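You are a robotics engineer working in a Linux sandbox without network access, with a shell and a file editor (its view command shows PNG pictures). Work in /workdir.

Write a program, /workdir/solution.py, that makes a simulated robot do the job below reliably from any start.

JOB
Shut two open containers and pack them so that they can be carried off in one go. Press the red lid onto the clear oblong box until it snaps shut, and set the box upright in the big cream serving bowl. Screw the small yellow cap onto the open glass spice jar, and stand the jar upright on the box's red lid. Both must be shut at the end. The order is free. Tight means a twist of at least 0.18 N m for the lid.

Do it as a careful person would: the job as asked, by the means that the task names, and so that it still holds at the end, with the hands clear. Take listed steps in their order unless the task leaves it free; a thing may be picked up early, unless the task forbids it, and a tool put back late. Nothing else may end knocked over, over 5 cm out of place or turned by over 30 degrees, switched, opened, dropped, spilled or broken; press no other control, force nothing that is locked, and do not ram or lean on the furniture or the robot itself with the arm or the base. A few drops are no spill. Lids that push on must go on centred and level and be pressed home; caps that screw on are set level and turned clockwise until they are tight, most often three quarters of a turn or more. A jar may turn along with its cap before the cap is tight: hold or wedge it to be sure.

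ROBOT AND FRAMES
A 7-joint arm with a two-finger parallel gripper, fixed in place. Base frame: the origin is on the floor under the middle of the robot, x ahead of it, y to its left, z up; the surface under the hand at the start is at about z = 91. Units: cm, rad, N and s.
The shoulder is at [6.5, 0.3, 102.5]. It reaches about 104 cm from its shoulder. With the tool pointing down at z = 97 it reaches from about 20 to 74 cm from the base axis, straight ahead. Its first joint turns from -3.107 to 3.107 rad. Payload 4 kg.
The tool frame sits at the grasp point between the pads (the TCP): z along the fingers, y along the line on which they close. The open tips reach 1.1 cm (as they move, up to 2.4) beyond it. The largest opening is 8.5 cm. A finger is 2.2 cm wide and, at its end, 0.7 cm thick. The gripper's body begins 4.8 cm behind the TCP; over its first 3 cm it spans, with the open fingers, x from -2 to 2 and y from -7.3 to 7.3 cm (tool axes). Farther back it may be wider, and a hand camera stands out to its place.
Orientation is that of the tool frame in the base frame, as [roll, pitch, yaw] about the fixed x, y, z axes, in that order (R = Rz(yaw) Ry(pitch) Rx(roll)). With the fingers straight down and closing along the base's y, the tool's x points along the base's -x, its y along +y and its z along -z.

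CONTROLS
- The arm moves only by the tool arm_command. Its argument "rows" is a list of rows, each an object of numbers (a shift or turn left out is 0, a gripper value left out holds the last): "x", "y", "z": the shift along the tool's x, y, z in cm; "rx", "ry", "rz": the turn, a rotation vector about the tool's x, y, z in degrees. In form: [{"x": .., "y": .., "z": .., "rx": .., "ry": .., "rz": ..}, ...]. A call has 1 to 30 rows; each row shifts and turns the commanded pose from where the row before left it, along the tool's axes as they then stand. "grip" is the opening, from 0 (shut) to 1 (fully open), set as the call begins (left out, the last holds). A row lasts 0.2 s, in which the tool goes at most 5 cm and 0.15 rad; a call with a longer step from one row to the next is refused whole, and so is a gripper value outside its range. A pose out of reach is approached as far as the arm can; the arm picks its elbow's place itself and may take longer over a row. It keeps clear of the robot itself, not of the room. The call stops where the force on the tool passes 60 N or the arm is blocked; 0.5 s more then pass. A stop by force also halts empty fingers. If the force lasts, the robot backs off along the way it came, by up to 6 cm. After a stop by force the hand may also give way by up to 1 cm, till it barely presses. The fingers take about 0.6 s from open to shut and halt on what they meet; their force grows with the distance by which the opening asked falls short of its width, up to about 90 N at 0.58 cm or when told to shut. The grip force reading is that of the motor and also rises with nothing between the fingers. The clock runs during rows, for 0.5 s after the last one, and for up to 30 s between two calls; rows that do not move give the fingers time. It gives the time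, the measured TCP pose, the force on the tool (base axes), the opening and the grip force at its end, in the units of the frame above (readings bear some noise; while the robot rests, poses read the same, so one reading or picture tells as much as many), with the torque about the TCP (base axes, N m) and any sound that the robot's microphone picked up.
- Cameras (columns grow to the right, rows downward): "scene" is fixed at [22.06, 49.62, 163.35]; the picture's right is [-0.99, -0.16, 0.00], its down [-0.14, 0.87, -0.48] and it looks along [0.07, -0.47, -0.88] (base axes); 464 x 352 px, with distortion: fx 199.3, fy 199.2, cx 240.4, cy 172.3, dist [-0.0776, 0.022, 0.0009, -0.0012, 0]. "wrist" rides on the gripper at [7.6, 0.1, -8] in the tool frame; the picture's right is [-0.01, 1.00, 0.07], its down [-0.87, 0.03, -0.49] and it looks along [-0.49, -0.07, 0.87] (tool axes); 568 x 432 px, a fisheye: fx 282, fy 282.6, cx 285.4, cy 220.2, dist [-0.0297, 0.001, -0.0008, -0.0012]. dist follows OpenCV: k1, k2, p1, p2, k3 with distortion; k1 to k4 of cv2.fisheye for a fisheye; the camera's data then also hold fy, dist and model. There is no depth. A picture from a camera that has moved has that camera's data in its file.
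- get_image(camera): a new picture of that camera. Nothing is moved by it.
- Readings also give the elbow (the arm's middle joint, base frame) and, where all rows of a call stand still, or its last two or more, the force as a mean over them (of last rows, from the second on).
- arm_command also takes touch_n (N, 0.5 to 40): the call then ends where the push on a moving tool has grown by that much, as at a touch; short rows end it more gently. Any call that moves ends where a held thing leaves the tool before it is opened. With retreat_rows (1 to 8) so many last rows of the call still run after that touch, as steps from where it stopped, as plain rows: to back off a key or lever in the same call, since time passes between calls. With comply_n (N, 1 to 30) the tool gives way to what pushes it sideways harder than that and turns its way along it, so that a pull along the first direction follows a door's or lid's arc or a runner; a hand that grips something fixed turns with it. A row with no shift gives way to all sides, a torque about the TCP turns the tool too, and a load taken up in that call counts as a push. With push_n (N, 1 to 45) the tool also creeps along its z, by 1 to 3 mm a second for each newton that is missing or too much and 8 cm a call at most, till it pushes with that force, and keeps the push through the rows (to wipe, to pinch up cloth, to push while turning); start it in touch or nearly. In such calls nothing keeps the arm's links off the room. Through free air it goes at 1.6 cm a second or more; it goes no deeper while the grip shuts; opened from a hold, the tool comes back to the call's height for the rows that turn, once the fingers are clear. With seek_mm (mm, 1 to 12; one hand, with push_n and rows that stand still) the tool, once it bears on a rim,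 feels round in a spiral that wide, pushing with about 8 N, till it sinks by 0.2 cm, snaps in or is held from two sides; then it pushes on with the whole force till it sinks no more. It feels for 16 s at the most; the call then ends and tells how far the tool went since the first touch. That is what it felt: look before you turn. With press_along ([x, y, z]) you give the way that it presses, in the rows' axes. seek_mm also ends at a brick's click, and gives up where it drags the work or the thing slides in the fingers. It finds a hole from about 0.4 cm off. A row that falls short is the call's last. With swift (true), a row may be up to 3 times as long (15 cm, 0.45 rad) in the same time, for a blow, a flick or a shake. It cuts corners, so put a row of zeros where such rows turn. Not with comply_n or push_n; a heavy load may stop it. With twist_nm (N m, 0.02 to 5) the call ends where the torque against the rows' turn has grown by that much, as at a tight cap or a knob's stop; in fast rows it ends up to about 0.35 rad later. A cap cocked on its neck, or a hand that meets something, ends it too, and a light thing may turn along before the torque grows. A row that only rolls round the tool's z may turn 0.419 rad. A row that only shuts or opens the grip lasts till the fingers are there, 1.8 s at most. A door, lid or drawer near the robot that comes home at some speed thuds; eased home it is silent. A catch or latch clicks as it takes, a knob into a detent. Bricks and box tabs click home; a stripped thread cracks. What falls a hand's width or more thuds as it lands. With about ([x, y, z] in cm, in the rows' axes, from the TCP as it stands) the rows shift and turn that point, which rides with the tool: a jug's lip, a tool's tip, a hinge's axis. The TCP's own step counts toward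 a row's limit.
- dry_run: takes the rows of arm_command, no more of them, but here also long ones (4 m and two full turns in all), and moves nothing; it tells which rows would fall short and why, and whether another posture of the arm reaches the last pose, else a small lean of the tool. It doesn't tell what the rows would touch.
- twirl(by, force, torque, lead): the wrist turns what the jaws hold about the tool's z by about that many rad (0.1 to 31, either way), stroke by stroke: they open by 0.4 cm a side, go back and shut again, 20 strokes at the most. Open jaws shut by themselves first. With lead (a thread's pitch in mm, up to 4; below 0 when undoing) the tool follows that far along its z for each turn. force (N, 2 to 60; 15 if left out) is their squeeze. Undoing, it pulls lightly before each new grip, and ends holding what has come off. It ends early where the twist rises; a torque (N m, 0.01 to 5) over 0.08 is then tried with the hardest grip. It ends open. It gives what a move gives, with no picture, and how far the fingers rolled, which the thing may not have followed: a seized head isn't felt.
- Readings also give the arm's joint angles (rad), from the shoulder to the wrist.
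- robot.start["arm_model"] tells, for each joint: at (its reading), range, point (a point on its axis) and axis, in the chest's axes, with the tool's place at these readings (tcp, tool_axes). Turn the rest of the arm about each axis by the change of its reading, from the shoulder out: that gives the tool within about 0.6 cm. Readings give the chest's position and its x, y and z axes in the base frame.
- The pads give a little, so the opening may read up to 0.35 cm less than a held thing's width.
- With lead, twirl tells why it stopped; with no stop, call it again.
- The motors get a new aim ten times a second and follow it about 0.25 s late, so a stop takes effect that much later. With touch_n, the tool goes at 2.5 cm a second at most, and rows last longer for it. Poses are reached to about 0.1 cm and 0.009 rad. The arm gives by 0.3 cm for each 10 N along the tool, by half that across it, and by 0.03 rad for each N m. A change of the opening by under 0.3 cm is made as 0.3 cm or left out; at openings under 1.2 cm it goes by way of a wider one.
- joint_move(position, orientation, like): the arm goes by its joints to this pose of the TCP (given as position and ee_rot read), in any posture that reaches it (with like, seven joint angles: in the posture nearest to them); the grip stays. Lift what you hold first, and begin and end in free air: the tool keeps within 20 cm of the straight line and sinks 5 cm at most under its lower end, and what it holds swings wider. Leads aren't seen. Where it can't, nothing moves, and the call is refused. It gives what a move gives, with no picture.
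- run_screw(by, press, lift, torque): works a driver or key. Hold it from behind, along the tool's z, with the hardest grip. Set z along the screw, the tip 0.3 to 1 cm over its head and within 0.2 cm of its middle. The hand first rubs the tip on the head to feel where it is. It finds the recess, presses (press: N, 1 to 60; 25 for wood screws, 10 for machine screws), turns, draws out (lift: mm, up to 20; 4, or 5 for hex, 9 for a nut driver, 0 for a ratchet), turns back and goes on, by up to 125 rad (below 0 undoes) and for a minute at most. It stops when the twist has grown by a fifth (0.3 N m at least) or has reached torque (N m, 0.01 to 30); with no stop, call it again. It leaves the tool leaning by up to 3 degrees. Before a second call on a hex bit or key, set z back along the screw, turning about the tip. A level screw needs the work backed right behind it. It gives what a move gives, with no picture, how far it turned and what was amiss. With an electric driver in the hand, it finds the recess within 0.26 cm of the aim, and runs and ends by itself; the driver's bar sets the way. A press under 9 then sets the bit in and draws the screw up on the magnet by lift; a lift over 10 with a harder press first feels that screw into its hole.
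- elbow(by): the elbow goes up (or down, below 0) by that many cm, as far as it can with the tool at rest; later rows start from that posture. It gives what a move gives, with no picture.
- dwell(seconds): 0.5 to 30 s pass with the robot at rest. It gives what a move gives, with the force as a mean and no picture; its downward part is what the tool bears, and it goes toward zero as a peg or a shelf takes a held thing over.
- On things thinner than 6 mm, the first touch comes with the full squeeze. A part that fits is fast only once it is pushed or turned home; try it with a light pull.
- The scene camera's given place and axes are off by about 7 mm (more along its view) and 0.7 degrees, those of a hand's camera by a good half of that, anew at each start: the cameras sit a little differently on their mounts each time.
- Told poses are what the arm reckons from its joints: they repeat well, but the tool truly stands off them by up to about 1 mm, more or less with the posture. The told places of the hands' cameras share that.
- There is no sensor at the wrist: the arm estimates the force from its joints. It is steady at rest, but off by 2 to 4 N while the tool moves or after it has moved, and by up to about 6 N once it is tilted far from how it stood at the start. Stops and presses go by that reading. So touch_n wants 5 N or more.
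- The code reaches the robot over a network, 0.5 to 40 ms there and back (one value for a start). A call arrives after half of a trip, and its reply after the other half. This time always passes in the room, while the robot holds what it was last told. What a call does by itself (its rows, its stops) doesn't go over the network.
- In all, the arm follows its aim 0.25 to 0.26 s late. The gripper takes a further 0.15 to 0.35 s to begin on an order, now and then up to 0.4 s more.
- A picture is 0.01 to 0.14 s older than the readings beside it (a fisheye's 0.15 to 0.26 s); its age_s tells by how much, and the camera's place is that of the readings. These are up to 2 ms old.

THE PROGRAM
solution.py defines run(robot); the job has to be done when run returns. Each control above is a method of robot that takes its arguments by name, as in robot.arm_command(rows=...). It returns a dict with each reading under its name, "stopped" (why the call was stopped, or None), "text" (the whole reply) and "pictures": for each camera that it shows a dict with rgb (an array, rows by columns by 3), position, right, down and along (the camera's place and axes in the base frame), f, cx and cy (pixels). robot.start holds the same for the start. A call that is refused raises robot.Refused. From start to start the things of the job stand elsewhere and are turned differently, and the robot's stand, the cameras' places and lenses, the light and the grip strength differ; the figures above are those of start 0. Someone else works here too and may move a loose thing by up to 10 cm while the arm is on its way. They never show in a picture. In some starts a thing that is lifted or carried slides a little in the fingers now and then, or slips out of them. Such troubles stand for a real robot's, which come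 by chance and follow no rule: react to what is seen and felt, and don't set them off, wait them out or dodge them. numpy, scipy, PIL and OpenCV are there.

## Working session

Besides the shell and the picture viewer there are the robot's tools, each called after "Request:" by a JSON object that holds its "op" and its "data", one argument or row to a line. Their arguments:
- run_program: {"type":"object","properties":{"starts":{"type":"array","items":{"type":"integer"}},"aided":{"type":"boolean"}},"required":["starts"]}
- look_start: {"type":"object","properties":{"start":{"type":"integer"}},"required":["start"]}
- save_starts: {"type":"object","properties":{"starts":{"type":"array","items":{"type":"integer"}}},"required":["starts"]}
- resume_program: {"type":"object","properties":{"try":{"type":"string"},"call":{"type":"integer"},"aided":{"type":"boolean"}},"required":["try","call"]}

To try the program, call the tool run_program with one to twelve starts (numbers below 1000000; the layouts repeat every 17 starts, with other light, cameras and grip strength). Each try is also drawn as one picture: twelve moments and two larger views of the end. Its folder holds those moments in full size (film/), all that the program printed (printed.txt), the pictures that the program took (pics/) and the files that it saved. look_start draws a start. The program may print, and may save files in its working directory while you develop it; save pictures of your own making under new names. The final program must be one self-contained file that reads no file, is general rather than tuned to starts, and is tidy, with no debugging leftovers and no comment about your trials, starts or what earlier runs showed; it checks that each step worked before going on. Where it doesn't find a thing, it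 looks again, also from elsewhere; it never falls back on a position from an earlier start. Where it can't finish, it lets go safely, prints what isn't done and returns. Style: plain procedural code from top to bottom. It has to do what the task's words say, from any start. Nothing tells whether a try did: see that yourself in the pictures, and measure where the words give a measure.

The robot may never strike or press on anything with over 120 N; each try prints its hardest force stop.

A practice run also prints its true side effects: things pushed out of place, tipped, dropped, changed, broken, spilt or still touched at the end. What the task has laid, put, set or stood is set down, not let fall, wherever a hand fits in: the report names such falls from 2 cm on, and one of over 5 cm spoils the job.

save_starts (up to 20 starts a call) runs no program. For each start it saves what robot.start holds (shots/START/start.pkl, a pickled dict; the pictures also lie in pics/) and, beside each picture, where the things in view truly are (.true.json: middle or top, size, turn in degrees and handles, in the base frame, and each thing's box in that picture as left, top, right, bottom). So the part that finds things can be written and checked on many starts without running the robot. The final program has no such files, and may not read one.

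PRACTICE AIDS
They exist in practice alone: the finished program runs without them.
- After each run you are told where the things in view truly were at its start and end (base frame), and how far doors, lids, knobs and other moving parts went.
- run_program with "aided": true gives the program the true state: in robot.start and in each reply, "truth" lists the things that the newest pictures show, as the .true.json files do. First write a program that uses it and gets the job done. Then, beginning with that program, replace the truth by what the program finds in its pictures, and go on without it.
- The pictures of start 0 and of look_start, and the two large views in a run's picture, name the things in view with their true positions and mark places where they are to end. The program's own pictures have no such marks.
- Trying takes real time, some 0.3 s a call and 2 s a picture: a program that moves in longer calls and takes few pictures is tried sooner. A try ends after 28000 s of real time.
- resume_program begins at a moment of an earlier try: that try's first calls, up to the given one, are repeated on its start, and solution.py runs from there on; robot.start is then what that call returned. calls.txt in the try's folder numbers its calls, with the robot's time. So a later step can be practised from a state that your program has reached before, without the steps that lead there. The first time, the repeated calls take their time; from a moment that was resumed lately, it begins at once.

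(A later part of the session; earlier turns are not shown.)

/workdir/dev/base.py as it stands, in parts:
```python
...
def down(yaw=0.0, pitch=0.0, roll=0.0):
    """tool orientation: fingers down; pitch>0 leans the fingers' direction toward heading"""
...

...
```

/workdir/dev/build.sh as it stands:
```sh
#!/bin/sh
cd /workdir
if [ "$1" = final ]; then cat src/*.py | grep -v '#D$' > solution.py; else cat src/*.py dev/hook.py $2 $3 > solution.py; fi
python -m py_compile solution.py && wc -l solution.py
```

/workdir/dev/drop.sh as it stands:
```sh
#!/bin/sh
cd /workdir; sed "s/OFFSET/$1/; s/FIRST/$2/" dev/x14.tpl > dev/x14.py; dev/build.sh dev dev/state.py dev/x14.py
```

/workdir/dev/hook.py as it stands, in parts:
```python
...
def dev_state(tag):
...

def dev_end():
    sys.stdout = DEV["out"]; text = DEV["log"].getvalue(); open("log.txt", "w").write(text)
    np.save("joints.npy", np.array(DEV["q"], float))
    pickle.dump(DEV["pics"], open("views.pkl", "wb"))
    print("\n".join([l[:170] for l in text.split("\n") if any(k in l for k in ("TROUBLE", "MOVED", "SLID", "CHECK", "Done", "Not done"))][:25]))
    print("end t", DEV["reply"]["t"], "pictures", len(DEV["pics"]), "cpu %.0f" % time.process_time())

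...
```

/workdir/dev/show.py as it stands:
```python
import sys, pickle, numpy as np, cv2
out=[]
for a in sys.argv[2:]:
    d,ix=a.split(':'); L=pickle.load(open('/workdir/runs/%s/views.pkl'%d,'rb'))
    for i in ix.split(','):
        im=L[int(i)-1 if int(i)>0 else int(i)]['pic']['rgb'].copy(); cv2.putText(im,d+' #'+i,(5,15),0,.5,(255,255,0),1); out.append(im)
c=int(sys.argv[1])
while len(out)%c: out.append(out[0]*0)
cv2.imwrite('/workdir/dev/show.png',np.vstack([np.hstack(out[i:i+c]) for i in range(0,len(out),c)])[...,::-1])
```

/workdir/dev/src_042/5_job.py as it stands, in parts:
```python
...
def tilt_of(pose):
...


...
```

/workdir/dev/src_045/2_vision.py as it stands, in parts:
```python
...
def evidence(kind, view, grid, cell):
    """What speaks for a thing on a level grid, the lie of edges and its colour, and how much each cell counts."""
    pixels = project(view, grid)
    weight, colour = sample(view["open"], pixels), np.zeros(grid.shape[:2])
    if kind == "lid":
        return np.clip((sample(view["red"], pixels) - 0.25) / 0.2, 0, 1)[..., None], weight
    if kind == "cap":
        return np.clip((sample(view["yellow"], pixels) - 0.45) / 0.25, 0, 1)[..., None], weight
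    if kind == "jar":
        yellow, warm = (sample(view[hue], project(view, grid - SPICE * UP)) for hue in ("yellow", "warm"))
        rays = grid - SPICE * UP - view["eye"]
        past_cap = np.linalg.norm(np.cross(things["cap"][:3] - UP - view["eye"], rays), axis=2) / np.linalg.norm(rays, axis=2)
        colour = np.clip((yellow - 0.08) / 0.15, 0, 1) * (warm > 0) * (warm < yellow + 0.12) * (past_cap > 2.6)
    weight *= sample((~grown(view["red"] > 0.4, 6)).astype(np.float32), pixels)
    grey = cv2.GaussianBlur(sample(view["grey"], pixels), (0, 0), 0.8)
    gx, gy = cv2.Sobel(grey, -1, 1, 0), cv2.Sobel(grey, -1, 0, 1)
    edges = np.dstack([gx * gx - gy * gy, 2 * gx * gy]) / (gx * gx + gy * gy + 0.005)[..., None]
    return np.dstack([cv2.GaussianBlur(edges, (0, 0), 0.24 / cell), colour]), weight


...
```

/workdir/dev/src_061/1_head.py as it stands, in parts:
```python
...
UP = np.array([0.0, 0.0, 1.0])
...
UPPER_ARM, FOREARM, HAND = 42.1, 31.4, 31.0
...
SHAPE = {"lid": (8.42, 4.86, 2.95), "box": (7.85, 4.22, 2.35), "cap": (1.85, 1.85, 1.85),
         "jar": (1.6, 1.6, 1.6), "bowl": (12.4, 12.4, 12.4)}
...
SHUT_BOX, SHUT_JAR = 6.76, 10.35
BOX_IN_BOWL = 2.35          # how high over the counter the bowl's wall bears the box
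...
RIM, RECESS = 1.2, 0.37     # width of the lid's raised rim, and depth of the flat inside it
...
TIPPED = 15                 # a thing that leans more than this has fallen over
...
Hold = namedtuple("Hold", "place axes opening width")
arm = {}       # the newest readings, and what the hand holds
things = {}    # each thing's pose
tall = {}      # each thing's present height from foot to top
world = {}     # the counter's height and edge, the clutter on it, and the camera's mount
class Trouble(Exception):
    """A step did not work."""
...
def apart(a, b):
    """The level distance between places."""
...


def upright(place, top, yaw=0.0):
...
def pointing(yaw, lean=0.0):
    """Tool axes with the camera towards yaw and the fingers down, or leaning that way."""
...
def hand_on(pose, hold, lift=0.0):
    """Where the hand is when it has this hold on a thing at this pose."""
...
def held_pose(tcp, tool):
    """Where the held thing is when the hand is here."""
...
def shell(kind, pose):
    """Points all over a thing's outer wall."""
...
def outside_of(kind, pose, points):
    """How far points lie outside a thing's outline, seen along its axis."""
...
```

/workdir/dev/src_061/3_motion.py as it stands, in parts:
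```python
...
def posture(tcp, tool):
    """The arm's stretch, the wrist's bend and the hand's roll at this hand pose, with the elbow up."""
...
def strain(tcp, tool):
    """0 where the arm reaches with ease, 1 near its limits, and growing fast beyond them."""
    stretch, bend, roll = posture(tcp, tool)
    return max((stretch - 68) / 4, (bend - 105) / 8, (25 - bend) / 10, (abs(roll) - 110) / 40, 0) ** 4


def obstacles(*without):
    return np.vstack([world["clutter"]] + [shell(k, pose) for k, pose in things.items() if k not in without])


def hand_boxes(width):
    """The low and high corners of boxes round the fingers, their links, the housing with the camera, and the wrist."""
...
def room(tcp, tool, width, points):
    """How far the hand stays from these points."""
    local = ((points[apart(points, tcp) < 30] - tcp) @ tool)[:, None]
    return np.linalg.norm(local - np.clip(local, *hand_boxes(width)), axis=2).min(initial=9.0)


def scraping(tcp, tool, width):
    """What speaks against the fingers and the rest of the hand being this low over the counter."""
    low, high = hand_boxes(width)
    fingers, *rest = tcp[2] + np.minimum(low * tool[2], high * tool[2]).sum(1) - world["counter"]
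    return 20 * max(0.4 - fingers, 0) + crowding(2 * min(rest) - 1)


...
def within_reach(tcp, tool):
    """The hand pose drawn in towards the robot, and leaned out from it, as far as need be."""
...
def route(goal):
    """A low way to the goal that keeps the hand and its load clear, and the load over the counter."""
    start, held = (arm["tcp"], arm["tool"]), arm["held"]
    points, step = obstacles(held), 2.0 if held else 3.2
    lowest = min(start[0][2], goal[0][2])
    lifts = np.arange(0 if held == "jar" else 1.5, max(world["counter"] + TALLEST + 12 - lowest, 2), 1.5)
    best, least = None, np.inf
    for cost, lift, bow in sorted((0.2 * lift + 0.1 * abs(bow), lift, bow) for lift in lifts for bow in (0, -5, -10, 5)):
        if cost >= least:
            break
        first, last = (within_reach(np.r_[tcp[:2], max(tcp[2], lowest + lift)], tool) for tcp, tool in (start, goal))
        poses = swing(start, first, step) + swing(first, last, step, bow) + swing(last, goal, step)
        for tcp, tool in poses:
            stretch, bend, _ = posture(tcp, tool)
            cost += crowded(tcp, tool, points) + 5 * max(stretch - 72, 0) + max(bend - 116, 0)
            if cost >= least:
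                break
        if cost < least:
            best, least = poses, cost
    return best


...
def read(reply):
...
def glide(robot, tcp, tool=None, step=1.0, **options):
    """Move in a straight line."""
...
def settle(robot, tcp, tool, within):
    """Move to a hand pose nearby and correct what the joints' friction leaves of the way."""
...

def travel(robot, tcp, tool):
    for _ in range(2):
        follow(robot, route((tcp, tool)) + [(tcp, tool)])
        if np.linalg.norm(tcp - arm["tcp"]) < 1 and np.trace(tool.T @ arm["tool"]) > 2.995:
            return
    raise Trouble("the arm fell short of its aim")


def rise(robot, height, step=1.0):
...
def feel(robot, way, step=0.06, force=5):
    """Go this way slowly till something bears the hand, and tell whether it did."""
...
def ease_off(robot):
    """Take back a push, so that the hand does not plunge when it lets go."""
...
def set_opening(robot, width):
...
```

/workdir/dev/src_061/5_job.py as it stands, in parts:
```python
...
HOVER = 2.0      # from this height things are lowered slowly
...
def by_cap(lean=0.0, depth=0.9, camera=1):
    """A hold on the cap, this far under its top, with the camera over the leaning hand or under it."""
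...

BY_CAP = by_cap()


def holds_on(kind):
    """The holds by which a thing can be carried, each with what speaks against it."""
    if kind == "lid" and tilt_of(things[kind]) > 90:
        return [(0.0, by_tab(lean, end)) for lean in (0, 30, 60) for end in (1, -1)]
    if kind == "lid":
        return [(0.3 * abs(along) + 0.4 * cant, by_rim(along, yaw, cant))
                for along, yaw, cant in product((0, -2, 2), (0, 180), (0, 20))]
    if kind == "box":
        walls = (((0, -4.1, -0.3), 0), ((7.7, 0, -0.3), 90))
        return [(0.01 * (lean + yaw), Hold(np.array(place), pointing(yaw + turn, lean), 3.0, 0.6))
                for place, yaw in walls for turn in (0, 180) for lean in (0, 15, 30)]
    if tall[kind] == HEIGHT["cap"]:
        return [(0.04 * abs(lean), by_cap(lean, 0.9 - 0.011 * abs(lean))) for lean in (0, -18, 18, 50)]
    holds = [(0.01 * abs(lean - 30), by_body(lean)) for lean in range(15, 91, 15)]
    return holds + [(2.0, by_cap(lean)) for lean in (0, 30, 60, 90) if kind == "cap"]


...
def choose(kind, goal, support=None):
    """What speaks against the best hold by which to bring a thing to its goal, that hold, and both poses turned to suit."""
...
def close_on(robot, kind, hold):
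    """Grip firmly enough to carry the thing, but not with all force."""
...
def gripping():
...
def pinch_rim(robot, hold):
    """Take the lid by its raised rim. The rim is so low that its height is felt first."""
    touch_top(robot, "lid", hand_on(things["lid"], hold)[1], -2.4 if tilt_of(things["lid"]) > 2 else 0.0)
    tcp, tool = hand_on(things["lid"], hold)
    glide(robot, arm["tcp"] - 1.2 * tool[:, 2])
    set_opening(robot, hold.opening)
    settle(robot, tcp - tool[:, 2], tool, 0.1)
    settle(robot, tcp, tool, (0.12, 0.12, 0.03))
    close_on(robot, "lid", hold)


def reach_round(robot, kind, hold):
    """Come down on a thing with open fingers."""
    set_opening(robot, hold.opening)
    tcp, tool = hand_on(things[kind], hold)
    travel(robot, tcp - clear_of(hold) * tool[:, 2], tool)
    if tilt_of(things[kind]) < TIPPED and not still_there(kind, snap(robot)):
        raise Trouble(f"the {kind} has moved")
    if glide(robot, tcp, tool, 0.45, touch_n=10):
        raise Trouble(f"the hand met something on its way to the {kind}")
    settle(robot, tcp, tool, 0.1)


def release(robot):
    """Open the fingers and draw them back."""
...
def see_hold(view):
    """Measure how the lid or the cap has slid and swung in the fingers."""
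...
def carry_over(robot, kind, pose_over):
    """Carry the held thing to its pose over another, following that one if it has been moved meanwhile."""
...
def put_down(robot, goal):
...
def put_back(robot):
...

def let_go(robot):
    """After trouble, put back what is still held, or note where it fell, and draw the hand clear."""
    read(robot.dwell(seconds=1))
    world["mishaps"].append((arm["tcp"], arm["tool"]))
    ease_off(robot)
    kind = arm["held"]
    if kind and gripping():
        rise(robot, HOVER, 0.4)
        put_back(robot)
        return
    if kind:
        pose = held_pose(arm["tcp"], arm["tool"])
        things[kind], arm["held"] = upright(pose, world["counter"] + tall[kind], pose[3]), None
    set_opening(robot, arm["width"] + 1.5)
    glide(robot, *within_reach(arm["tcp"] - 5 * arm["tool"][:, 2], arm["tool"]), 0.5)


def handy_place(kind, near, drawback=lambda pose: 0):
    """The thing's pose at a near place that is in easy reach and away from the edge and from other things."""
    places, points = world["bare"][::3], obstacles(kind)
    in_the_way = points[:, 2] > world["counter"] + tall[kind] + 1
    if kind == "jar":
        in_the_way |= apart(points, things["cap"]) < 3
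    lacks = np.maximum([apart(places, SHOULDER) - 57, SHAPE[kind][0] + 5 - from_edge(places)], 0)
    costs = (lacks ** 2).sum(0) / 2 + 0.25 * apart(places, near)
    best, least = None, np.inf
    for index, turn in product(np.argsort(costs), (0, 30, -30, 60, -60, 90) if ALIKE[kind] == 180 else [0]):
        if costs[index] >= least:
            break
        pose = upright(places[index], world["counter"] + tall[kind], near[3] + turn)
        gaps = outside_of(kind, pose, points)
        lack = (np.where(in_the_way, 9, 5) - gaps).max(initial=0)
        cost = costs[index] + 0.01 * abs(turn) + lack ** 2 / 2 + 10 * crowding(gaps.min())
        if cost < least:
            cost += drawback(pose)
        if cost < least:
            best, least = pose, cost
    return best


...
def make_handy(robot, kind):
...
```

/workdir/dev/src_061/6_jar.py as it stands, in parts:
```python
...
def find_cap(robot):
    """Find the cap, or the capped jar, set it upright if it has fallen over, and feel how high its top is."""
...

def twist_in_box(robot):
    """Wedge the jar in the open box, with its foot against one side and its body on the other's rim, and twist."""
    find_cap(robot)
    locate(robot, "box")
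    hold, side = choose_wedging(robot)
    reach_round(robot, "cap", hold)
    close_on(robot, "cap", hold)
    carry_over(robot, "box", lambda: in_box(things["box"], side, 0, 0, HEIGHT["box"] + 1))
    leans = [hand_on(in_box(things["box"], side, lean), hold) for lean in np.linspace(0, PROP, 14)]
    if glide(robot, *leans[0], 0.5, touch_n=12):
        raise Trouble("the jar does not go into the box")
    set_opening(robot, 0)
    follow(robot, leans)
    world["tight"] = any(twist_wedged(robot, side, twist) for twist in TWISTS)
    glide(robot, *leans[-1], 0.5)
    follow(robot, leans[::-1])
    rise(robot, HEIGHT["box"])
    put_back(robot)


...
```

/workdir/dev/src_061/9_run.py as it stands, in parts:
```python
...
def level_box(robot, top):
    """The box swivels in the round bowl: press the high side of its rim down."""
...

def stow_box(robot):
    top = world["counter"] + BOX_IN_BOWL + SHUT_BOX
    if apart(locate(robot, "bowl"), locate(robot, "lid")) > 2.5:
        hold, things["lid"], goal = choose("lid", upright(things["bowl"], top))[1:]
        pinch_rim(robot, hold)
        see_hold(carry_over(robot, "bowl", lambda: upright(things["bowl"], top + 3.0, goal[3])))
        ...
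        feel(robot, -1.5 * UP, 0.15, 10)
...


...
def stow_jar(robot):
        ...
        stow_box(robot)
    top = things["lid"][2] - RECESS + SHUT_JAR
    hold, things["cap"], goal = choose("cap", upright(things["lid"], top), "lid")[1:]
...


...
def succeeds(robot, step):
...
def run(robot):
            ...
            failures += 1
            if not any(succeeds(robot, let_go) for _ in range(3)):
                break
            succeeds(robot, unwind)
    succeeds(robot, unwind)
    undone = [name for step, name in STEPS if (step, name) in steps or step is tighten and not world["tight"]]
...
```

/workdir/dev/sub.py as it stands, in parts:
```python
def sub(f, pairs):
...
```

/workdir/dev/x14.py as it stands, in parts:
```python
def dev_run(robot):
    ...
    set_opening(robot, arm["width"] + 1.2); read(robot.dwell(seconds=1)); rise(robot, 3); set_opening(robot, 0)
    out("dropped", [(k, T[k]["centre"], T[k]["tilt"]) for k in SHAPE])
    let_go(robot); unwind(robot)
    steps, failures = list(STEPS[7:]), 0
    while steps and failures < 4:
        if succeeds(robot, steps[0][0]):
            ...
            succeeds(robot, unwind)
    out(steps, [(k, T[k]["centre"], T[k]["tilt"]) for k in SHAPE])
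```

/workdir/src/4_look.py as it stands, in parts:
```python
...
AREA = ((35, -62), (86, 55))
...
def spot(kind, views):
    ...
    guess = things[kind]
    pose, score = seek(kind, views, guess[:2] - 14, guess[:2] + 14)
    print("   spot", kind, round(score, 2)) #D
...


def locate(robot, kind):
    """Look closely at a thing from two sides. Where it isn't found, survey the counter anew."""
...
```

```bash
cd /workdir && python dev/show.py 2 063_start61:1,2; grep "spot\|tumbled" runs/063_start61/log.txt | head -16
```

```text
   spot cap 0.42
   tumbled cap [ 52.73 -28.89  95.43  54.18   0.04 114.03] 0.00 0
   tumbled cap [ 56.31 -32.44  92.49 150.97  90.36 -70.66] 0.14 172
   tumbled cap [ 56.21 -32.85  92.47 -19.51 -90.32  51.36] 0.13 160
   spot cap 0.33
   tumbled cap [  60.35  -28.66   95.43  177.05    0.01 -102.74] 0.00 0
   tumbled cap [ 56.67 -31.92  92.51 153.36  91.6  -90.66] 0.03 31
   tumbled cap [ 56.05 -31.42  93.66 199.84 -91.86 -79.57] 0.03 43
   spot cap 0.96
   tumbled cap [ 95.89  16.82  99.63 124.69   0.03  91.33] 0.37 554
   tumbled cap [ 97.67  16.78  97.26 139.39  58.34 -95.29] 0.50 658
   tumbled cap [ 97.96  16.81  96.91 -11.72 -80.76  48.54] 0.50 644
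   spot cap 0.99
   tumbled cap [106.92  14.84  97.63  97.68   0.1   -2.1 ] 0.35 548
   tumbled cap [109.61  15.07  94.84 167.6   76.14 -53.1 ] 0.49 652
   tumbled cap [109.59  15.06  94.85  -9.86 -75.58 -84.27] 0.49 652
```

View /workdir/dev/show.png

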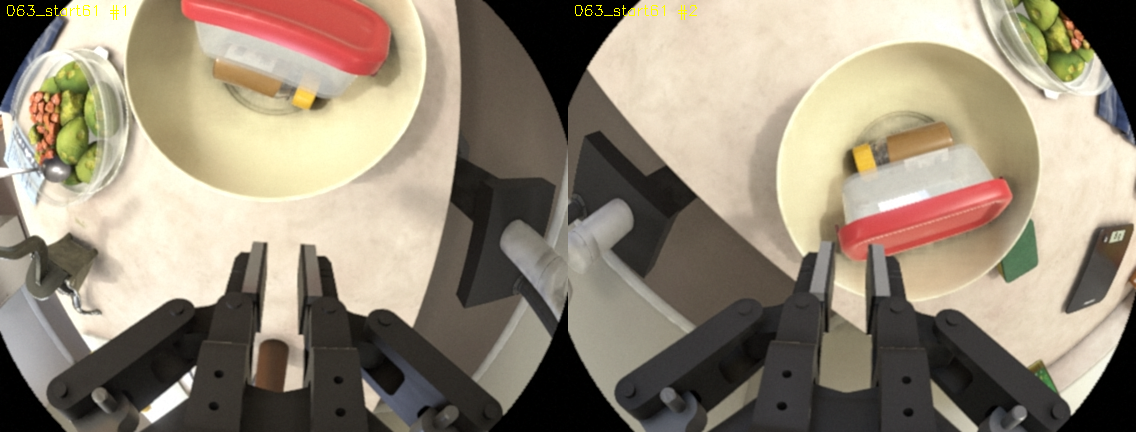

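```bash
cd /workdir && cat > dev/e.py <<'EOF'
import sys; sys.path.insert(0,'dev')
from sub import sub
sub('src/4_look.py',[("guess[:2] - 14, guess[:2] + 14)","np.minimum(guess[:2], AREA[1]) - 14, np.minimum(guess[:2] + 14, AREA[1]))")])
sub('src/3_motion.py',[("""def travel(robot, tcp, tool):
""","""def travel(robot, tcp, tool):
    if posture(tcp, tool)[0] > UPPER_ARM + FOREARM:
        raise Trouble("the aim is out of reach")
""")])
sub('src/5_job.py',[("""    reach_round(robot, kind, hold)
    close_on(robot, kind, hold)
    put_down(robot, goal)
""","""    if hold.width == RIM:
        pinch_rim(robot, hold)
    else:
        reach_round(robot, kind, hold)
        close_on(robot, kind, hold)
    put_down(robot, goal)
""")])
sub('src/9_run.py',[(("def stow_box(robot):","    top = things[\"lid\"][2] - RECESS"),'''def by_bowl(kind):
    return apart(things[kind], things["bowl"]) < SHAPE["bowl"][0] + 3


def box_stowed():
    lid = things["lid"]
    height = lid[2] - world["counter"] - BOX_IN_BOWL
    return apart(lid, things["bowl"]) < 2.5 and abs(height - SHUT_BOX) < 1 and tilt_of(lid) < 8


def stow_box(robot):
    top = world["counter"] + BOX_IN_BOWL + SHUT_BOX
    if apart(locate(robot, "bowl"), locate(robot, "lid")) > 2.5:
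        hold, things["lid"], goal = choose("lid", upright(things["bowl"], top))[1:]
        pinch_rim(robot, hold)
        see_hold(carry_over(robot, "bowl", lambda: upright(things["bowl"], top + 3.0, goal[3])))
        settle(robot, *hand_on(upright(things["bowl"], top + 1.7, goal[3]), arm["hold"]), 0.1)
        feel(robot, -1.5 * UP, 0.15, 10)
        dev_state("down") #D
        release(robot)
        locate(robot, "lid")
    for _ in range(3):
        if tilt_of(things["lid"]) > 5:
            print("CHECK level", tilt_of(things["lid"])) #D
            level_box(robot, top)
            locate(robot, "lid")
    if not box_stowed():
        raise Trouble("the box does not stand upright in the bowl")


def jar_stowed(robot):
    jar, lid = locate(robot, "cap"), things["lid"]
    return box_stowed() and apart(jar, lid) < 2 and tilt_of(jar) < TIPPED and jar[2] > lid[2] + SHUT_JAR - 2


def stow_jar(robot):
    """Stand the jar on the box. If it has fallen into the bowl and upset the box, unpack both and begin anew."""
    if by_bowl("cap") and tilt_of(locate(robot, "lid")) > TIPPED:
        make_handy(robot, "lid")
    if jar_stowed(robot):
        return
    if tilt_of(things["cap"]) > TIPPED or by_bowl("cap") or not box_stowed():
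        find_cap(robot)
        if by_bowl("cap"):
            make_handy(robot, "cap")
        stow_box(robot)
''')])
sub('dev/x14.tpl',[("failures < 4","failures < 3"),('''    out("dropped"''','''    print("CHECK dropped"'''),("    out(steps, [","    print('CHECK', len(steps), [")])
sub('dev/hook.py',[('''"\\n".join([l[:170] for l in text''','''"\\n".join([__import__("re").sub(r"'(name|size|foot_top_z)': ('[^']*'|\\[[^]]*\\]),? ?|; the commanded.*", "", l)[:190] for l in text''')])
EOF
python dev/e.py; dev/drop.sh "(0, 7.5, 0)" "7:"
```

```text
1669 solution.py
```

Request:
{"op": "resume_program", "data": {
  "try": "062_start61",
  "call": 277,
  "aided": true
}}

```text
start 61: the program ran to its end; ended at 928 s after 115 calls; force stops 0; side effects: cumin jar/cap is still touched; picture: runs/064_start61/film.png
truly, at the start (base frame, cm): food box middle [64.8, -10.9, 93.6], turned 175.0 degrees; serving bowl top [58.4, -37.2, 91.4], turned -97.0 degrees; cumin jar middle [50.2, -4.4, 95.6], turned 64.0 degrees; lid middle [53.7, 17.8, 92.4], turned -64.0 degrees; lid middle [48.6, -18.2, 91.5], turned -56.0 degrees; pepper mill head middle [65.3, 7.3, 104.9], turned to 0.0 degrees (shut 0.0, open 360.0); pepper mill middle [65.3, 7.3, 96.6], turned -73.0 degrees; serving bowl middle [58.4, -37.2, 95.6], turned -97.0 degrees; salt shaker middle [73.4, -0.5, 95.0], turned -121.0 degrees
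truly, at the end (base frame, cm): food box middle [58.0, -11.0, 93.6], turned -180.0 degrees; serving bowl top [59.1, -35.8, 91.4], turned -96.0 degrees; cumin jar middle [45.3, -22.4, 109.7], turned 70.0 degrees; lid middle [58.0, -11.0, 96.5], turned 0.0 degrees; lid middle [46.3, -23.1, 114.0], turned -4.0 degrees; serving bowl middle [59.1, -35.8, 95.6], turned -96.0 degrees; pepper mill head middle [65.3, 7.3, 104.9], turned to 0.0 degrees (shut 0.0, open 360.0); pepper mill middle [65.3, 7.3, 96.6], turned -73.0 degrees; salt shaker middle [73.4, -0.5, 95.0], turned -121.0 degrees
truly, parts that move: pepper mill head turns from 0 (shut) to 360 (open) degrees: 0 at the start, 0 to 0 on the way, 0 at the end; citrus press lever turns from 143 (shut) to 0 (open) degrees: -0 at the start, -0 to -0 on the way, -0 at the end
   MOVED box [58.3, -37.1, 96.1] -179.0 -> [58.6, -40.0, 96.8] 179.0 24 t 629.3 tcp [ 58.11 -29.67 109.29]
   MOVED lid [58.3, -37.2, 99.0] 1.0 -> [58.5, -38.8, 99.4] -1.0 24 t 629.3 tcp [ 58.11 -29.67 109.29]
   SLID cap [-10.06   6.29  15.46] tilt 91 t 629.3 w 5.43
   SLID cap [-1.51  0.02  2.68] tilt 91 t 632.1 w 5.43
CHECK dropped [('lid', [58.5, -38.8, 99.4], 24), ('box', [58.6, -40.0, 96.8], 24), ('cap', [54.2, -34.7, 93.5], 91), ('jar', [58.7, -34.9, 93.6], 91), ('bowl', [58.3, -36.7, 95.6], 0)]
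CHECK tilted lid [ 58.38 -38.28 100.4 ] 28 {'centre': [58.5, -38.8, 99.4], 'yaw': -1.0, 'tilt': 24, }
TROUBLE stow_jar the lid slipped out of the fingers
CHECK tilted lid [ 58.52 -38.17 100.08] 22 {'centre': [58.6, -38.6, 99.2], 'yaw': 0.0, 'tilt': 22, }
CHECK tilted cap [ 53.38 -34.83  93.92] 87 {'centre': [54.2, -34.9, 93.5], 'yaw': -90.0, 'tilt': 90, }
CHECK tilted cap [ 53.23 -34.93  93.76] 83 {'centre': [54.2, -34.9, 93.5], 'yaw': -90.0, 'tilt': 90, }
CHECK tilted cap [ 53.32 -34.93  93.33] 87 {'centre': [54.2, -34.9, 93.5], 'yaw': -90.0, 'tilt': 90, }
   MOVED jar [58.7, -34.9, 93.5] -91.0 -> [60.9, -34.6, 94.2] -90.0 97 t 819.5 tcp [ 57.22 -35.21  94.16]
   MOVED cap [54.2, -34.9, 93.5] -90.0 -> [56.5, -34.7, 93.7] -72.0 97 t 819.5 tcp [ 57.22 -35.21  94.16]
   MOVED bowl [58.3, -36.6, 95.6] -98.0 -> [60.7, -36.0, 96.3] -96.0 7 t 819.5 tcp [ 57.22 -35.21  94.16]
TROUBLE stow_jar the hand met something on its way to the cap
   MOVED jar [60.9, -34.6, 94.2] -90.0 -> [59.1, -34.5, 93.6] -89.0 90 t 824.8 tcp [ 53.9  -35.19  97.63]
   MOVED cap [56.5, -34.8, 93.7] -72.0 -> [54.6, -34.6, 93.6] -89.0 90 t 824.8 tcp [ 53.9  -35.19  97.63]
   MOVED bowl [60.7, -36.0, 96.3] -96.0 -> [59.1, -35.8, 95.6] -96.0 0 t 824.8 tcp [ 53.9  -35.19  97.63]
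CHECK tilted cap [ 53.76 -34.61  93.51] 88 {'centre': [54.6, -34.6, 93.6], 'yaw': -89.0, 'tilt': 90, }
CHECK tilted cap [ 53.75 -34.61  93.49] 87 {'centre': [54.6, -34.6, 93.6], 'yaw': -89.0, 'tilt': 90, }
TROUBLE stow_jar the arm fell short of its aim
TROUBLE let_go the arm fell short of its aim
TROUBLE let_go the arm fell short of its aim
TROUBLE let_go the arm fell short of its aim
CHECK 1 [('lid', [58.0, -11.0, 96.5], 0), ('box', [58.0, -11.0, 93.6], 0), ('cap', [46.3, -23.1, 114.0], 16), ('jar', [45.3, -22.4, 109.7], 16), ('bowl', [59.1, -35.8, 95.6], 0)]
end t 927.6 pictures 20 cpu 67
```

```bash
cd /workdir && grep -n "choose\|trouble t\|gripped\|!!" runs/064_start61/log.txt | cut -c1-170 | tail -19; python - <<'EOF'
import numpy as np
np.set_printoptions(precision=2,suppress=True,linewidth=200)
print(np.load('/workdir/runs/064_start61/joints.npy')[-21:-10])
EOF
```

```text
53:   choose cap [1361.1, 383.7, 22.4, 14.2, 14.7, 9.3, 551.2, 205.4, 15.9, 12.2]
58:  trouble t 819.5 [ 57.22 -35.21   3.53] F [-0.1, -0.3, 2.8] Mz -0.2 w 7.57 q7 -84 [-0.66  0.03] ('jar', [60.9, -34.6, 94.2], -90.0, 97) ('cap', [56.5, -34.7, 93.7], -
77:   choose cap [562.5, 164.9, 11.0, 11.4, 15.8, 32.3, 239.1, 80.9, 11.2, 7.6]
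78:   choose cap [1319.3, 398.9, 24.8, 15.8, 14.6, 11.1, 566.2, 214.9, 17.5, 5.3]
79:   choose cap [1319.3, 398.9, 24.8, 15.8, 16.2, 11.1, 565.3, 214.9, 17.5, 10.9]
80:   gripped cap 3.83 3.83 19.1
81:   !! t 908.7 ['out of reach, approached as far as the arm can: row 7 (row 7: joint 4 at its end (1 is at the shoulder); short by 0.1 cm and 0.07 rad)']
82:   !! t 910.0 ['out of reach, approached as far as the arm can: row 2 (row 2: joint 4 at its end (1 is at the shoulder); short by 0.5 cm and 0.052 rad)']
84:  trouble t 910.0 [ 44.54 -22.2   18.97] F [1.4, -0.9, -1.6] Mz -0.1 w 3.83 q7 -150 [0.96 0.02] ('jar', [44.5, -22.2, 104.9], 58.0, 19) ('cap', [45.6, -23.2, 109.1], -
85:   !! t 915.9 ['out of reach, approached as far as the arm can: row 4 (row 4: joint 4 at its end (1 is at the shoulder); short by 1.0 cm and 0.07 rad)']
86:   !! t 916.8 ['out of reach, approached as far as the arm can: row 2 (row 2: joint 4 at its end (1 is at the shoulder); short by 0.7 cm and 0.052 rad)']
88:  trouble t 916.8 [ 44.69 -22.21  21.58] F [1.3, -1.0, -0.4] Mz -0.24 w 3.83 q7 -161 [0.97 0.01] ('jar', [44.8, -22.3, 107.6], 63.0, 17) ('cap', [45.8, -23.1, 111.8], 
89:   !! t 921.4 ['out of reach, approached as far as the arm can: row 3 (row 3: joint 4, 7 at its end (1 is at the shoulder); short by 1.3 cm and 0.07 rad)']
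90:   !! t 922.3 ['out of reach, approached as far as the arm can: row 2 (row 2: joint 4, 7 at its end (1 is at the shoulder); short by 0.8 cm and 0.052 rad)']
92:  trouble t 922.3 [ 44.96 -22.21  22.68] F [0.6, -1.8, -1.4] Mz 0.04 w 3.83 q7 -175 [0.97 0.02] ('jar', [45.1, -22.4, 108.7], 66.0, 16) ('cap', [46.2, -23.1, 112.9], -
93:   !! t 925.5 ["out of reach, approached as far as the arm can: row 6 (row 6: the arm would meet the robot's body; short by 0.3 cm and 0.0 rad)"]
94:   !! t 926.7 ['out of reach, approached as far as the arm can: row 3 (row 3: joint 4, 7 at its end (1 is at the shoulder); short by 0.7 cm and 0.052 rad)']
95:   !! t 927.6 ['out of reach, approached as far as the arm can: row 2 (row 2: joint 4, 7 at its end (1 is at the shoulder); short by 0.5 cm and 0.052 rad)']
97:  trouble t 927.6 [ 45.03 -22.22  23.77] F [0.5, -1.0, -1.4] Mz 0.07 w 3.83 q7 -177 [0.98 0.01] ('jar', [45.3, -22.4, 109.7], 70.0, 16) ('cap', [46.3, -23.1, 114.0], -
[[892.7   -0.61   0.86   0.12   0.83  -0.15   1.56  -2.42  54.68 -34.69  95.12   0.  ]
 [894.3   -0.61   0.86   0.12   0.84  -0.15   1.56  -2.42  54.67 -34.69  95.06   0.  ]
 [895.7   -0.61   0.86   0.12   0.84  -0.15   1.56  -2.42  54.67 -34.69  95.06   0.  ]
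 [896.8   -0.61   0.86   0.12   0.84  -0.15   1.56  -2.42  54.67 -34.68  95.07   0.  ]
 [898.9   -0.61   0.86   0.14   0.62  -0.16   1.78  -2.44  54.68 -34.76 102.07   1.  ]
 [906.4    0.08   0.15   0.01   2.04   1.19   1.13  -2.01  44.41 -23.19 109.61   1.  ]
 [908.7    0.     0.     0.06   2.54   2.15   0.88  -2.61  44.51 -22.22 109.62   1.  ]
 [910.    -0.75   0.04  -0.68   2.53   2.19   0.91  -2.62  44.54 -22.2  109.6    1.  ]
 [911.5   -0.74   0.04  -0.68   2.53   2.19   0.91  -2.62  44.51 -22.22 109.6    1.  ]
 [913.2   -0.77  -0.05  -0.65   2.49   2.15   0.78  -2.56  44.59 -22.3  111.59   1.  ]
 [914.5   -0.78  -0.13  -0.62   2.44   2.09   0.67  -2.47  44.55 -22.24 113.58   1.  ]]
```

```bash
cd /workdir && cat > dev/e.py <<'EOF'
import sys; sys.path.insert(0,'dev')
from sub import sub
sub('src/3_motion.py',[("max((stretch - 68) / 4, (bend","max((stretch - 68) / 4, (36 - stretch) / 7, (bend"),
("""    return np.vstack([world["clutter"]] + [shell(k, pose) for k, pose in things.items() if k not in without])
""","""    points = np.vstack([world["clutter"]] + [shell(k, pose) for k, pose in things.items() if k not in without])
    return points[points[:, 2] > world["counter"] + 0.3]
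"""),
('''    """How far the hand stays from these points."""''','''    """How far the hand stays from these points; below 0 where they lie inside it."""'''),
("""    return np.linalg.norm(local - np.clip(local, *hand_boxes(width)), axis=2).min(initial=9.0)
""","""    low, high = hand_boxes(width)
    beyond = np.maximum(low - local, local - high)
    return (np.linalg.norm(np.maximum(beyond, 0), axis=2) + np.minimum(beyond.max(2), 0) / 2).min(initial=9.0)
"""),
("5 * max(stretch - 72, 0) + max(bend - 116, 0)","5 * max(stretch - 72, 26 - stretch, 0) + max(bend - 116, 0)")])
sub('src/5_job.py',[(("def let_go(robot):","def handy_place"),'''def let_go(robot):
    """After trouble, put back what is still held, or note where it fell, and draw the hand clear."""
    read(robot.dwell(seconds=1))
    world["mishaps"].append((arm["tcp"], arm["tool"]))
    ease_off(robot)
    kind = arm["held"]
    if kind and gripping():
        rise(robot, HOVER, 0.4)
        put_back(robot)
        return
    if kind:
        pose = held_pose(arm["tcp"], arm["tool"])
        things[kind], arm["held"] = upright(pose, world["counter"] + tall[kind], pose[3]), None
    set_opening(robot, arm["width"] + 1.5)
    glide(robot, *within_reach(arm["tcp"] - 5 * arm["tool"][:, 2], arm["tool"]), 0.5)


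def let_go_here(robot):
    """Where a held thing can't be put back, set it straight down."""
    if arm["held"]:
        feel(robot, (world["counter"] - arm["tcp"][2]) * UP, 0.3, 10)
        release(robot)


''')])
sub('src/9_run.py',[("""            if not any(succeeds(robot, let_go) for _ in range(3)):
                break
            succeeds(robot, unwind)
""","""            for way_out in (let_go, let_go, let_go_here):
                if succeeds(robot, way_out):
                    break
            succeeds(robot, unwind)
""")])
sub('dev/x14.tpl',[("""            if not any(succeeds(robot, let_go) for _ in range(3)):
                break
""","""            any(succeeds(robot, w) for w in (let_go, let_go, let_go_here))
""")])
sub('dev/hook.py',[('("TROUBLE", "MOVED", "SLID", "CHECK", "Done", "Not done")','("TROUBLE", "CHECK", "Done", "Not done")')])
EOF
python dev/e.py; dev/drop.sh "(0, 7.5, 0)" "7:"
```

```text
1679 solution.py
```

Request:
{"op": "resume_program", "data": {
  "try": "062_start61",
  "call": 277,
  "aided": true
}}

```text
start 61: the program ran to its end; ended at 1087 s after 179 calls; force stops 0; side effects: none; picture: runs/065_start61/film.png
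truly, at the start (base frame, cm): food box middle [64.8, -10.9, 93.6], turned 175.0 degrees; serving bowl top [58.4, -37.2, 91.4], turned -97.0 degrees; cumin jar middle [50.2, -4.4, 95.6], turned 64.0 degrees; lid middle [53.7, 17.8, 92.4], turned -64.0 degrees; lid middle [48.6, -18.2, 91.5], turned -56.0 degrees; pepper mill head middle [65.3, 7.3, 104.9], turned to 0.0 degrees (shut 0.0, open 360.0); pepper mill middle [65.3, 7.3, 96.6], turned -73.0 degrees; serving bowl middle [58.4, -37.2, 95.6], turned -97.0 degrees; salt shaker middle [73.4, -0.5, 95.0], turned -121.0 degrees
truly, at the end (base frame, cm): food box middle [58.2, -36.1, 96.1], turned -180.0 degrees; cumin jar middle [58.3, -36.2, 104.4], turned 72.0 degrees; lid middle [58.2, -36.1, 99.0], turned 0.0 degrees; lid middle [58.3, -36.2, 108.9], turned -4.0 degrees; serving bowl middle [58.3, -36.1, 95.6], turned -98.0 degrees; sponge middle [62.6, -58.4, 92.2]; peeled avocado half middle [82.0, -36.2, 92.5]; peeled avocado half middle [86.7, -33.8, 94.6]
truly, parts that move: pepper mill head turns from 0 (shut) to 360 (open) degrees: 0 at the start, 0 to 0 on the way, 0 at the end; citrus press lever turns from 143 (shut) to 0 (open) degrees: -0 at the start, -0 to -0 on the way, -0 at the end
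CHECK dropped [('lid', [58.5, -38.8, 99.4], 24), ('box', [58.6, -40.0, 96.8], 24), ('cap', [54.2, -34.7, 93.5], 91), ('jar', [58.7, -34.9, 93.6], 91), ('bowl', [58.3, -36.7, 95.6], 0)]
CHECK tilted lid [ 58.4  -38.3  100.41] 27 {'centre': [58.5, -38.8, 99.4], 'yaw': -1.0, 'tilt': 24, }
TROUBLE stow_jar the lid slipped out of the fingers
CHECK tilted lid [ 58.42 -38.29 100.28] 25 {'centre': [58.5, -38.8, 99.3], 'yaw': 0.0, 'tilt': 23, }
TROUBLE stow_jar the lid slipped out of the fingers
CHECK tilted lid [ 58.38 -37.7  100.22] 21 {'centre': [58.5, -38.1, 99.2], 'yaw': -1.0, 'tilt': 20, }
CHECK tilted cap [ 53.26 -34.49  93.51] 86 {'centre': [54.2, -34.5, 93.5], 'yaw': 45.0, 'tilt': 90, }
CHECK tilted cap [ 53.25 -34.52  93.46] 85 {'centre': [54.2, -34.5, 93.5], 'yaw': 45.0, 'tilt': 90, }
CHECK tilted cap [ 53.25 -34.53  93.31] 85 {'centre': [54.2, -34.5, 93.5], 'yaw': 45.0, 'tilt': 90, }
CHECK tilted cap [ 49.39 -17.7   92.6 ] 90 {'centre': [49.0, -18.4, 92.8], 'yaw': 151.0, 'tilt': 90, }
CHECK 0 [('lid', [58.2, -36.1, 99.0], 1), ('box', [58.2, -36.1, 96.1], 1), ('cap', [58.3, -36.2, 108.9], 1), ('jar', [58.3, -36.2, 104.4], 1), ('bowl', [58.3, -36.1, 95.6], 0)]
end t 1086.9 pictures 33 cpu 83
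```

```bash
cd /workdir && grep -n "choose lid\|trouble t\|gripped lid\|touch lid" runs/065_start61/log.txt | cut -c1-215 | head -11; python dev/resume.py 062_start61 37; dev/drop.sh "(1.5, 2.6, 0.5)" "4:5"; sed -i 's/^    let_go(robot); unwind(robot)/    world["tight"] = False; let_go(robot); unwind(robot)/' dev/x14.tpl;  dev/drop.sh "(5.5, 1.5, 0.5)" "4:5"
```

```text
13:   choose lid [2.1, 10.2, 4.7, 10.3, 2.7, 10.2, 5.4, 10.7, 2.7, 12.9, 5.3, 13.0]
15:  touch lid 9.30 t 670.8 [ 58.18 -40.02  12.25] F [-0.5, 0.6, 1.8] Mz -0.15 w 0.0 q7 15 [0.07 0.46] ('box', [58.7, -40.4, 96.8], 179.0, 24) ('jar', [58.8, -35.3, 93.6], -93.0, 91) ('lid', [58.6, -39.2, 99.4], -1.
16:   gripped lid 1.2 1.0 0.1
18:  trouble t 676.2 [ 58.1  -41.39  13.17] F [0.5, 0.0, 2.4] Mz -0.06 w 1.0 q7 18 [0.06 0.45] ('box', [58.7, -40.0, 96.6], 179.0, 22) ('jar', [58.8, -34.8, 93.8], -91.0, 92) ('lid', [58.5, -38.9, 99.3], -1.0, 22) (
25:   choose lid [3.4, 12.9, 3.9, 11.5, 4.0, 12.0, 4.5, 10.6, 4.0, 17.2, 4.5, 15.8]
27:  touch lid 9.25 t 715.1 [ 58.32 -39.97  12.12] F [1.1, -1.0, 1.7] Mz 0.09 w 0.0 q7 17 [0.05 0.43] ('box', [58.7, -40.1, 96.6], 180.0, 22) ('jar', [58.8, -34.8, 93.8], -90.0, 92) ('lid', [58.6, -39.0, 99.3], 0.0,
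28:   gripped lid 1.2 1.0 0.0
30:  trouble t 721.1 [ 58.33 -41.46  13.03] F [0.5, -0.1, 3.1] Mz -0.04 w 1.0 q7 19 [0.04 0.43] ('box', [58.7, -39.8, 96.5], 180.0, 21) ('jar', [58.8, -34.5, 94.0], -90.0, 92) ('lid', [58.6, -38.8, 99.2], 0.0, 21) (
37:   choose lid [4.3, 17.6, 2.9, 14.7, 4.9, 14.7, 3.5, 11.9, 4.9, 25.2, 3.5, 22.3]
39:  touch lid 9.30 t 766.1 [ 58.28 -39.54  12.05] F [0.4, -0.3, 1.9] Mz -0.17 w 0.0 q7 -147 [-0.03 -0.36] ('box', [58.5, -39.3, 96.5], 179.0, 20) ('jar', [58.8, -33.9, 94.0], -91.0, 92) ('lid', [58.5, -38.3, 99.2],
40:   gripped lid 1.2 1.2 27.7
t 370.3 cap ['succeeds', 'tighten', 'twist_in_box', 'carry_over']
173 370.3 s get_image
1679 solution.py
1679 solution.py
```

```bash
cd /workdir && cat > dev/e.py <<'EOF'
import sys; sys.path.insert(0,'dev')
from sub import sub
sub('src/5_job.py',[("""    settle(robot, tcp, tool, (0.12, 0.12, 0.03))
""","""    rocking = 0.2 if tilt_of(things["lid"]) > TIPPED else 0.0
    settle(robot, tcp + rocking * tool[:, 2], tool, (0.12, 0.12, 0.03 + rocking / 2))
""")])
sub('src/9_run.py',[("""    if by_bowl("cap") and tilt_of(locate(robot, "lid")) > TIPPED:
        make_handy(robot, "lid")
""","""    if by_bowl("cap"):
        lid = locate(robot, "lid")
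        if tilt_of(lid) > TIPPED or (locate(robot, "cap")[2] < lid[2] and by_bowl("cap")):
            make_handy(robot, "lid")
"""),("If it has fallen into the bowl and upset the box, unpack both and begin anew.","If it has fallen into the bowl, unpack both and begin anew.")])
EOF
python dev/e.py; dev/drop.sh "(5.5, 1.5, 0.5)" "4:5"
```

```text
1682 solution.py
```

Request:
{"op": "resume_program", "data": {
  "try": "062_start61",
  "call": 173,
  "aided": true
}}

```text
start 61: the program ran to its end; ended at 670 s after 122 calls; force stops 0; side effects: none; picture: runs/066_start61/film.png
truly, at the start (base frame, cm): food box middle [64.8, -10.9, 93.6], turned 175.0 degrees; serving bowl top [58.4, -37.2, 91.4], turned -97.0 degrees; cumin jar middle [50.2, -4.4, 95.6], turned 64.0 degrees; lid middle [53.7, 17.8, 92.4], turned -64.0 degrees; lid middle [48.6, -18.2, 91.5], turned -56.0 degrees; pepper mill head middle [65.3, 7.3, 104.9], turned to 0.0 degrees (shut 0.0, open 360.0); pepper mill middle [65.3, 7.3, 96.6], turned -73.0 degrees; serving bowl middle [58.4, -37.2, 95.6], turned -97.0 degrees; salt shaker middle [73.4, -0.5, 95.0], turned -121.0 degrees
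truly, at the end (base frame, cm): food box middle [53.7, -7.0, 93.6], turned -98.0 degrees; serving bowl top [58.4, -37.2, 91.4], turned -97.0 degrees; cumin jar middle [48.0, 6.0, 95.6], turned -92.0 degrees; lid middle [53.7, 17.8, 92.4], turned -64.0 degrees; lid middle [48.0, 6.0, 100.1], turned -168.0 degrees; pepper mill head middle [65.3, 7.3, 104.9], turned to 0.0 degrees (shut 0.0, open 360.0); pepper mill middle [65.3, 7.3, 96.6], turned -73.0 degrees; salt shaker middle [73.4, -0.5, 95.0], turned -121.0 degrees; potato masher middle [73.1, 23.7, 93.6], turned 64.0 degrees; fork middle [86.2, 22.8, 91.8], turned 88.0 degrees
truly, parts that move: pepper mill head turns from 0 (shut) to 360 (open) degrees: 0 at the start, 0 to 0 on the way, 0 at the end; citrus press lever turns from 143 (shut) to 0 (open) degrees: -0 at the start, -0 to -0 on the way, -0 at the end
CHECK dropped [('lid', [53.7, 17.8, 92.4], 0), ('box', [64.8, -10.9, 93.6], 0), ('cap', [67.2, -10.2, 100.5], 0), ('jar', [67.2, -10.2, 96.0], 0), ('bowl', [58.4, -37.2, 95.6], 0)]
CHECK False box truly unmoved
TROUBLE tighten the box has moved
CHECK False cap truly moved
TROUBLE tighten the cap has moved
CHECK 0 [('lid', [53.7, 17.8, 92.4], 0), ('box', [53.7, -7.0, 93.6], 0), ('cap', [48.0, 6.0, 100.1], 0), ('jar', [48.0, 6.0, 95.6], 0), ('bowl', [58.4, -37.2, 95.6], 0)]
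end t 670.3 pictures 23 cpu 42
```

```bash
cd /workdir && cat > dev/e.py <<'EOF'
import sys; sys.path.insert(0,'dev')
from sub import sub
sub('src/6_jar.py',[('''def twist_in_box(robot):''','''def find_shut_jar(robot):
    find_cap(robot)
    if outside_of("box", things["box"], things["cap"][:3]) < 3:
        make_handy(robot, "cap")


def twist_in_box(robot):'''),('''and twist."""
    find_cap(robot)
''','''and twist."""
    find_shut_jar(robot)
'''),(("            twist_in_box(robot)\n",None),"            twist_in_box(robot)\n    find_shut_jar(robot)\n")])
EOF
python dev/e.py; tail -8 src/6_jar.py; dev/drop.sh "(7.0, 0.3, 0.5)" "4:5"
```

```text
def tighten(robot):
    """Glass turns too easily on the counter, so the last twist is given in the box."""
    for _ in range(2):
        if not world["tight"]:
            twist_in_box(robot)
    find_shut_jar(robot)
1686 solution.py
```

Request:
{"op": "resume_program", "data": {
  "try": "062_start61",
  "call": 173,
  "aided": true
}}

```text
start 61: the program ran to its end; ended at 587 s after 95 calls; force stops 0; side effects: none; picture: runs/067_start61/film.png
truly, at the start (base frame, cm): food box middle [64.8, -10.9, 93.6], turned 175.0 degrees; serving bowl top [58.4, -37.2, 91.4], turned -97.0 degrees; cumin jar middle [50.2, -4.4, 95.6], turned 64.0 degrees; lid middle [53.7, 17.8, 92.4], turned -64.0 degrees; lid middle [48.6, -18.2, 91.5], turned -56.0 degrees; pepper mill head middle [65.3, 7.3, 104.9], turned to 0.0 degrees (shut 0.0, open 360.0); pepper mill middle [65.3, 7.3, 96.6], turned -73.0 degrees; serving bowl middle [58.4, -37.2, 95.6], turned -97.0 degrees; salt shaker middle [73.4, -0.5, 95.0], turned -121.0 degrees
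truly, at the end (base frame, cm): food box middle [52.7, -14.6, 93.6], turned 179.0 degrees; serving bowl top [58.4, -37.2, 91.4], turned -97.0 degrees; cumin jar middle [53.0, -2.0, 95.6], turned 163.0 degrees; lid middle [53.7, 17.8, 92.4], turned -64.0 degrees; lid middle [53.0, -2.0, 100.1], turned 87.0 degrees; pepper mill head middle [65.3, 7.3, 104.9], turned to 0.0 degrees (shut 0.0, open 360.0); pepper mill middle [65.3, 7.3, 96.6], turned -73.0 degrees; salt shaker middle [73.4, -0.5, 95.0], turned -121.0 degrees; potato masher middle [73.1, 23.7, 93.6], turned 64.0 degrees; serving bowl middle [58.4, -37.2, 95.6], turned -97.0 degrees; fork middle [86.2, 22.8, 91.8], turned 88.0 degrees; peeled avocado half middle [86.0, -29.9, 92.5]
truly, parts that move: pepper mill head turns from 0 (shut) to 360 (open) degrees: 0 at the start, 0 to 0 on the way, 0 at the end; citrus press lever turns from 143 (shut) to 0 (open) degrees: -0 at the start, -0 to -0 on the way, -0 at the end
CHECK dropped [('lid', [53.7, 17.8, 92.4], 0), ('box', [64.8, -10.9, 93.6], 0), ('cap', [67.1, -10.7, 100.5], 0), ('jar', [67.1, -10.7, 96.0], 0), ('bowl', [58.4, -37.2, 95.6], 0)]
CHECK 0 [('lid', [53.7, 17.8, 92.4], 0), ('box', [52.7, -14.6, 93.6], 0), ('cap', [53.0, -2.0, 100.1], 0), ('jar', [53.0, -2.0, 95.6], 0), ('bowl', [58.4, -37.2, 95.6], 0)]
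end t 586.5 pictures 14 cpu 26
```

```bash
cd /workdir && dev/drop.sh "(-4.5, 0.0, -1.0), turned((0, 1, 0), -50) @ arm['tool']" "4:5"
```

```text
1686 solution.py
```

Request:
{"op": "resume_program", "data": {
  "try": "062_start61",
  "call": 173,
  "aided": true
}}

```text
start 61: the program ran to its end; ended at 518 s after 50 calls; force stops 0; side effects: cumin jar tipped; cumin jar was dropped, not set down; picture: runs/068_start61/film.png
truly, at the start (base frame, cm): food box middle [64.8, -10.9, 93.6], turned 175.0 degrees; serving bowl top [58.4, -37.2, 91.4], turned -97.0 degrees; cumin jar middle [50.2, -4.4, 95.6], turned 64.0 degrees; lid middle [53.7, 17.8, 92.4], turned -64.0 degrees; lid middle [48.6, -18.2, 91.5], turned -56.0 degrees; pepper mill head middle [65.3, 7.3, 104.9], turned to 0.0 degrees (shut 0.0, open 360.0); pepper mill middle [65.3, 7.3, 96.6], turned -73.0 degrees; serving bowl middle [58.4, -37.2, 95.6], turned -97.0 degrees; salt shaker middle [73.4, -0.5, 95.0], turned -121.0 degrees
truly, at the end (base frame, cm): food box middle [65.1, -11.7, 93.6], turned 174.0 degrees; serving bowl top [58.4, -37.2, 91.4], turned -97.0 degrees; cumin jar middle [65.6, -11.1, 93.2], turned 86.0 degrees; lid middle [53.7, 17.8, 92.4], turned -64.0 degrees; pepper mill head middle [65.3, 7.3, 104.9], turned to 0.0 degrees (shut 0.0, open 360.0); pepper mill middle [65.3, 7.3, 96.6], turned -73.0 degrees; lid middle [70.1, -11.4, 93.2], turned 86.0 degrees; salt shaker middle [73.4, -0.5, 95.0], turned -121.0 degrees; serving bowl middle [58.4, -37.2, 95.6], turned -97.0 degrees
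truly, parts that move: pepper mill head turns from 0 (shut) to 360 (open) degrees: 0 at the start, 0 to 0 on the way, 0 at the end; citrus press lever turns from 143 (shut) to 0 (open) degrees: -0 at the start, -0 to -0 on the way, -0 at the end
CHECK dropped [('lid', [53.7, 17.8, 92.4], 0), ('box', [64.8, -10.8, 93.6], 0), ('cap', [69.9, -10.3, 93.2], 90), ('jar', [65.5, -10.2, 93.2], 90), ('bowl', [58.4, -37.2, 95.6], 0)]
CHECK tilted cap [ 70.61 -10.4   93.25] 87 {'centre': [69.9, -10.3, 93.2], 'yaw': 89.0, 'tilt': 90, }
CHECK tilted cap [ 70.67 -10.37  93.37] 85 {'centre': [69.9, -10.3, 93.2], 'yaw': 89.0, 'tilt': 90, }
TROUBLE tighten the hand met something on its way to the cap
CHECK tilted cap [ 70.6  -10.35  93.31] 90 {'centre': [69.9, -10.3, 93.2], 'yaw': 89.0, 'tilt': 90, }
TROUBLE tighten the hand met something on its way to the cap
CHECK tilted cap [ 70.51 -11.16  93.33] 88 {'centre': [69.8, -11.1, 93.2], 'yaw': 88.0, 'tilt': 90, }
TROUBLE tighten the hand met something on its way to the cap
CHECK 1 [('lid', [53.7, 17.8, 92.4], 0), ('box', [65.1, -11.7, 93.6], 0), ('cap', [70.1, -11.4, 93.2], 90), ('jar', [65.6, -11.1, 93.2], 90), ('bowl', [58.4, -37.2, 95.6], 0)]
end t 517.7 pictures 8 cpu 41
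```

```bash
cd /workdir && cat > dev/e.py <<'EOF'
import sys; sys.path.insert(0,'dev')
from sub import sub
sub('src/5_job.py',[("""BY_CAP = by_cap()
""","""BY_CAP = by_cap()
BY_FINGERTIPS = Hold(np.array([-1.7, 0, -5.3]), pointing(0, 90), 5.1, 4.25)    # for the jar lying in a narrow place
"""),("""    return holds + [(2.0, by_cap(lean)) for lean in (0, 30, 60, 90) if kind == "cap"]
""","""    if kind == "cap":
        holds += [(2.0, by_cap(lean)) for lean in (0, 30, 60, 90)] + [(2.0, BY_FINGERTIPS)]
    return holds
""")])
EOF
python dev/e.py; dev/drop.sh "(-4.5, 0.0, -1.0), turned((0, 1, 0), -50) @ arm['tool']" "4:5"
```

```text
1689 solution.py
```

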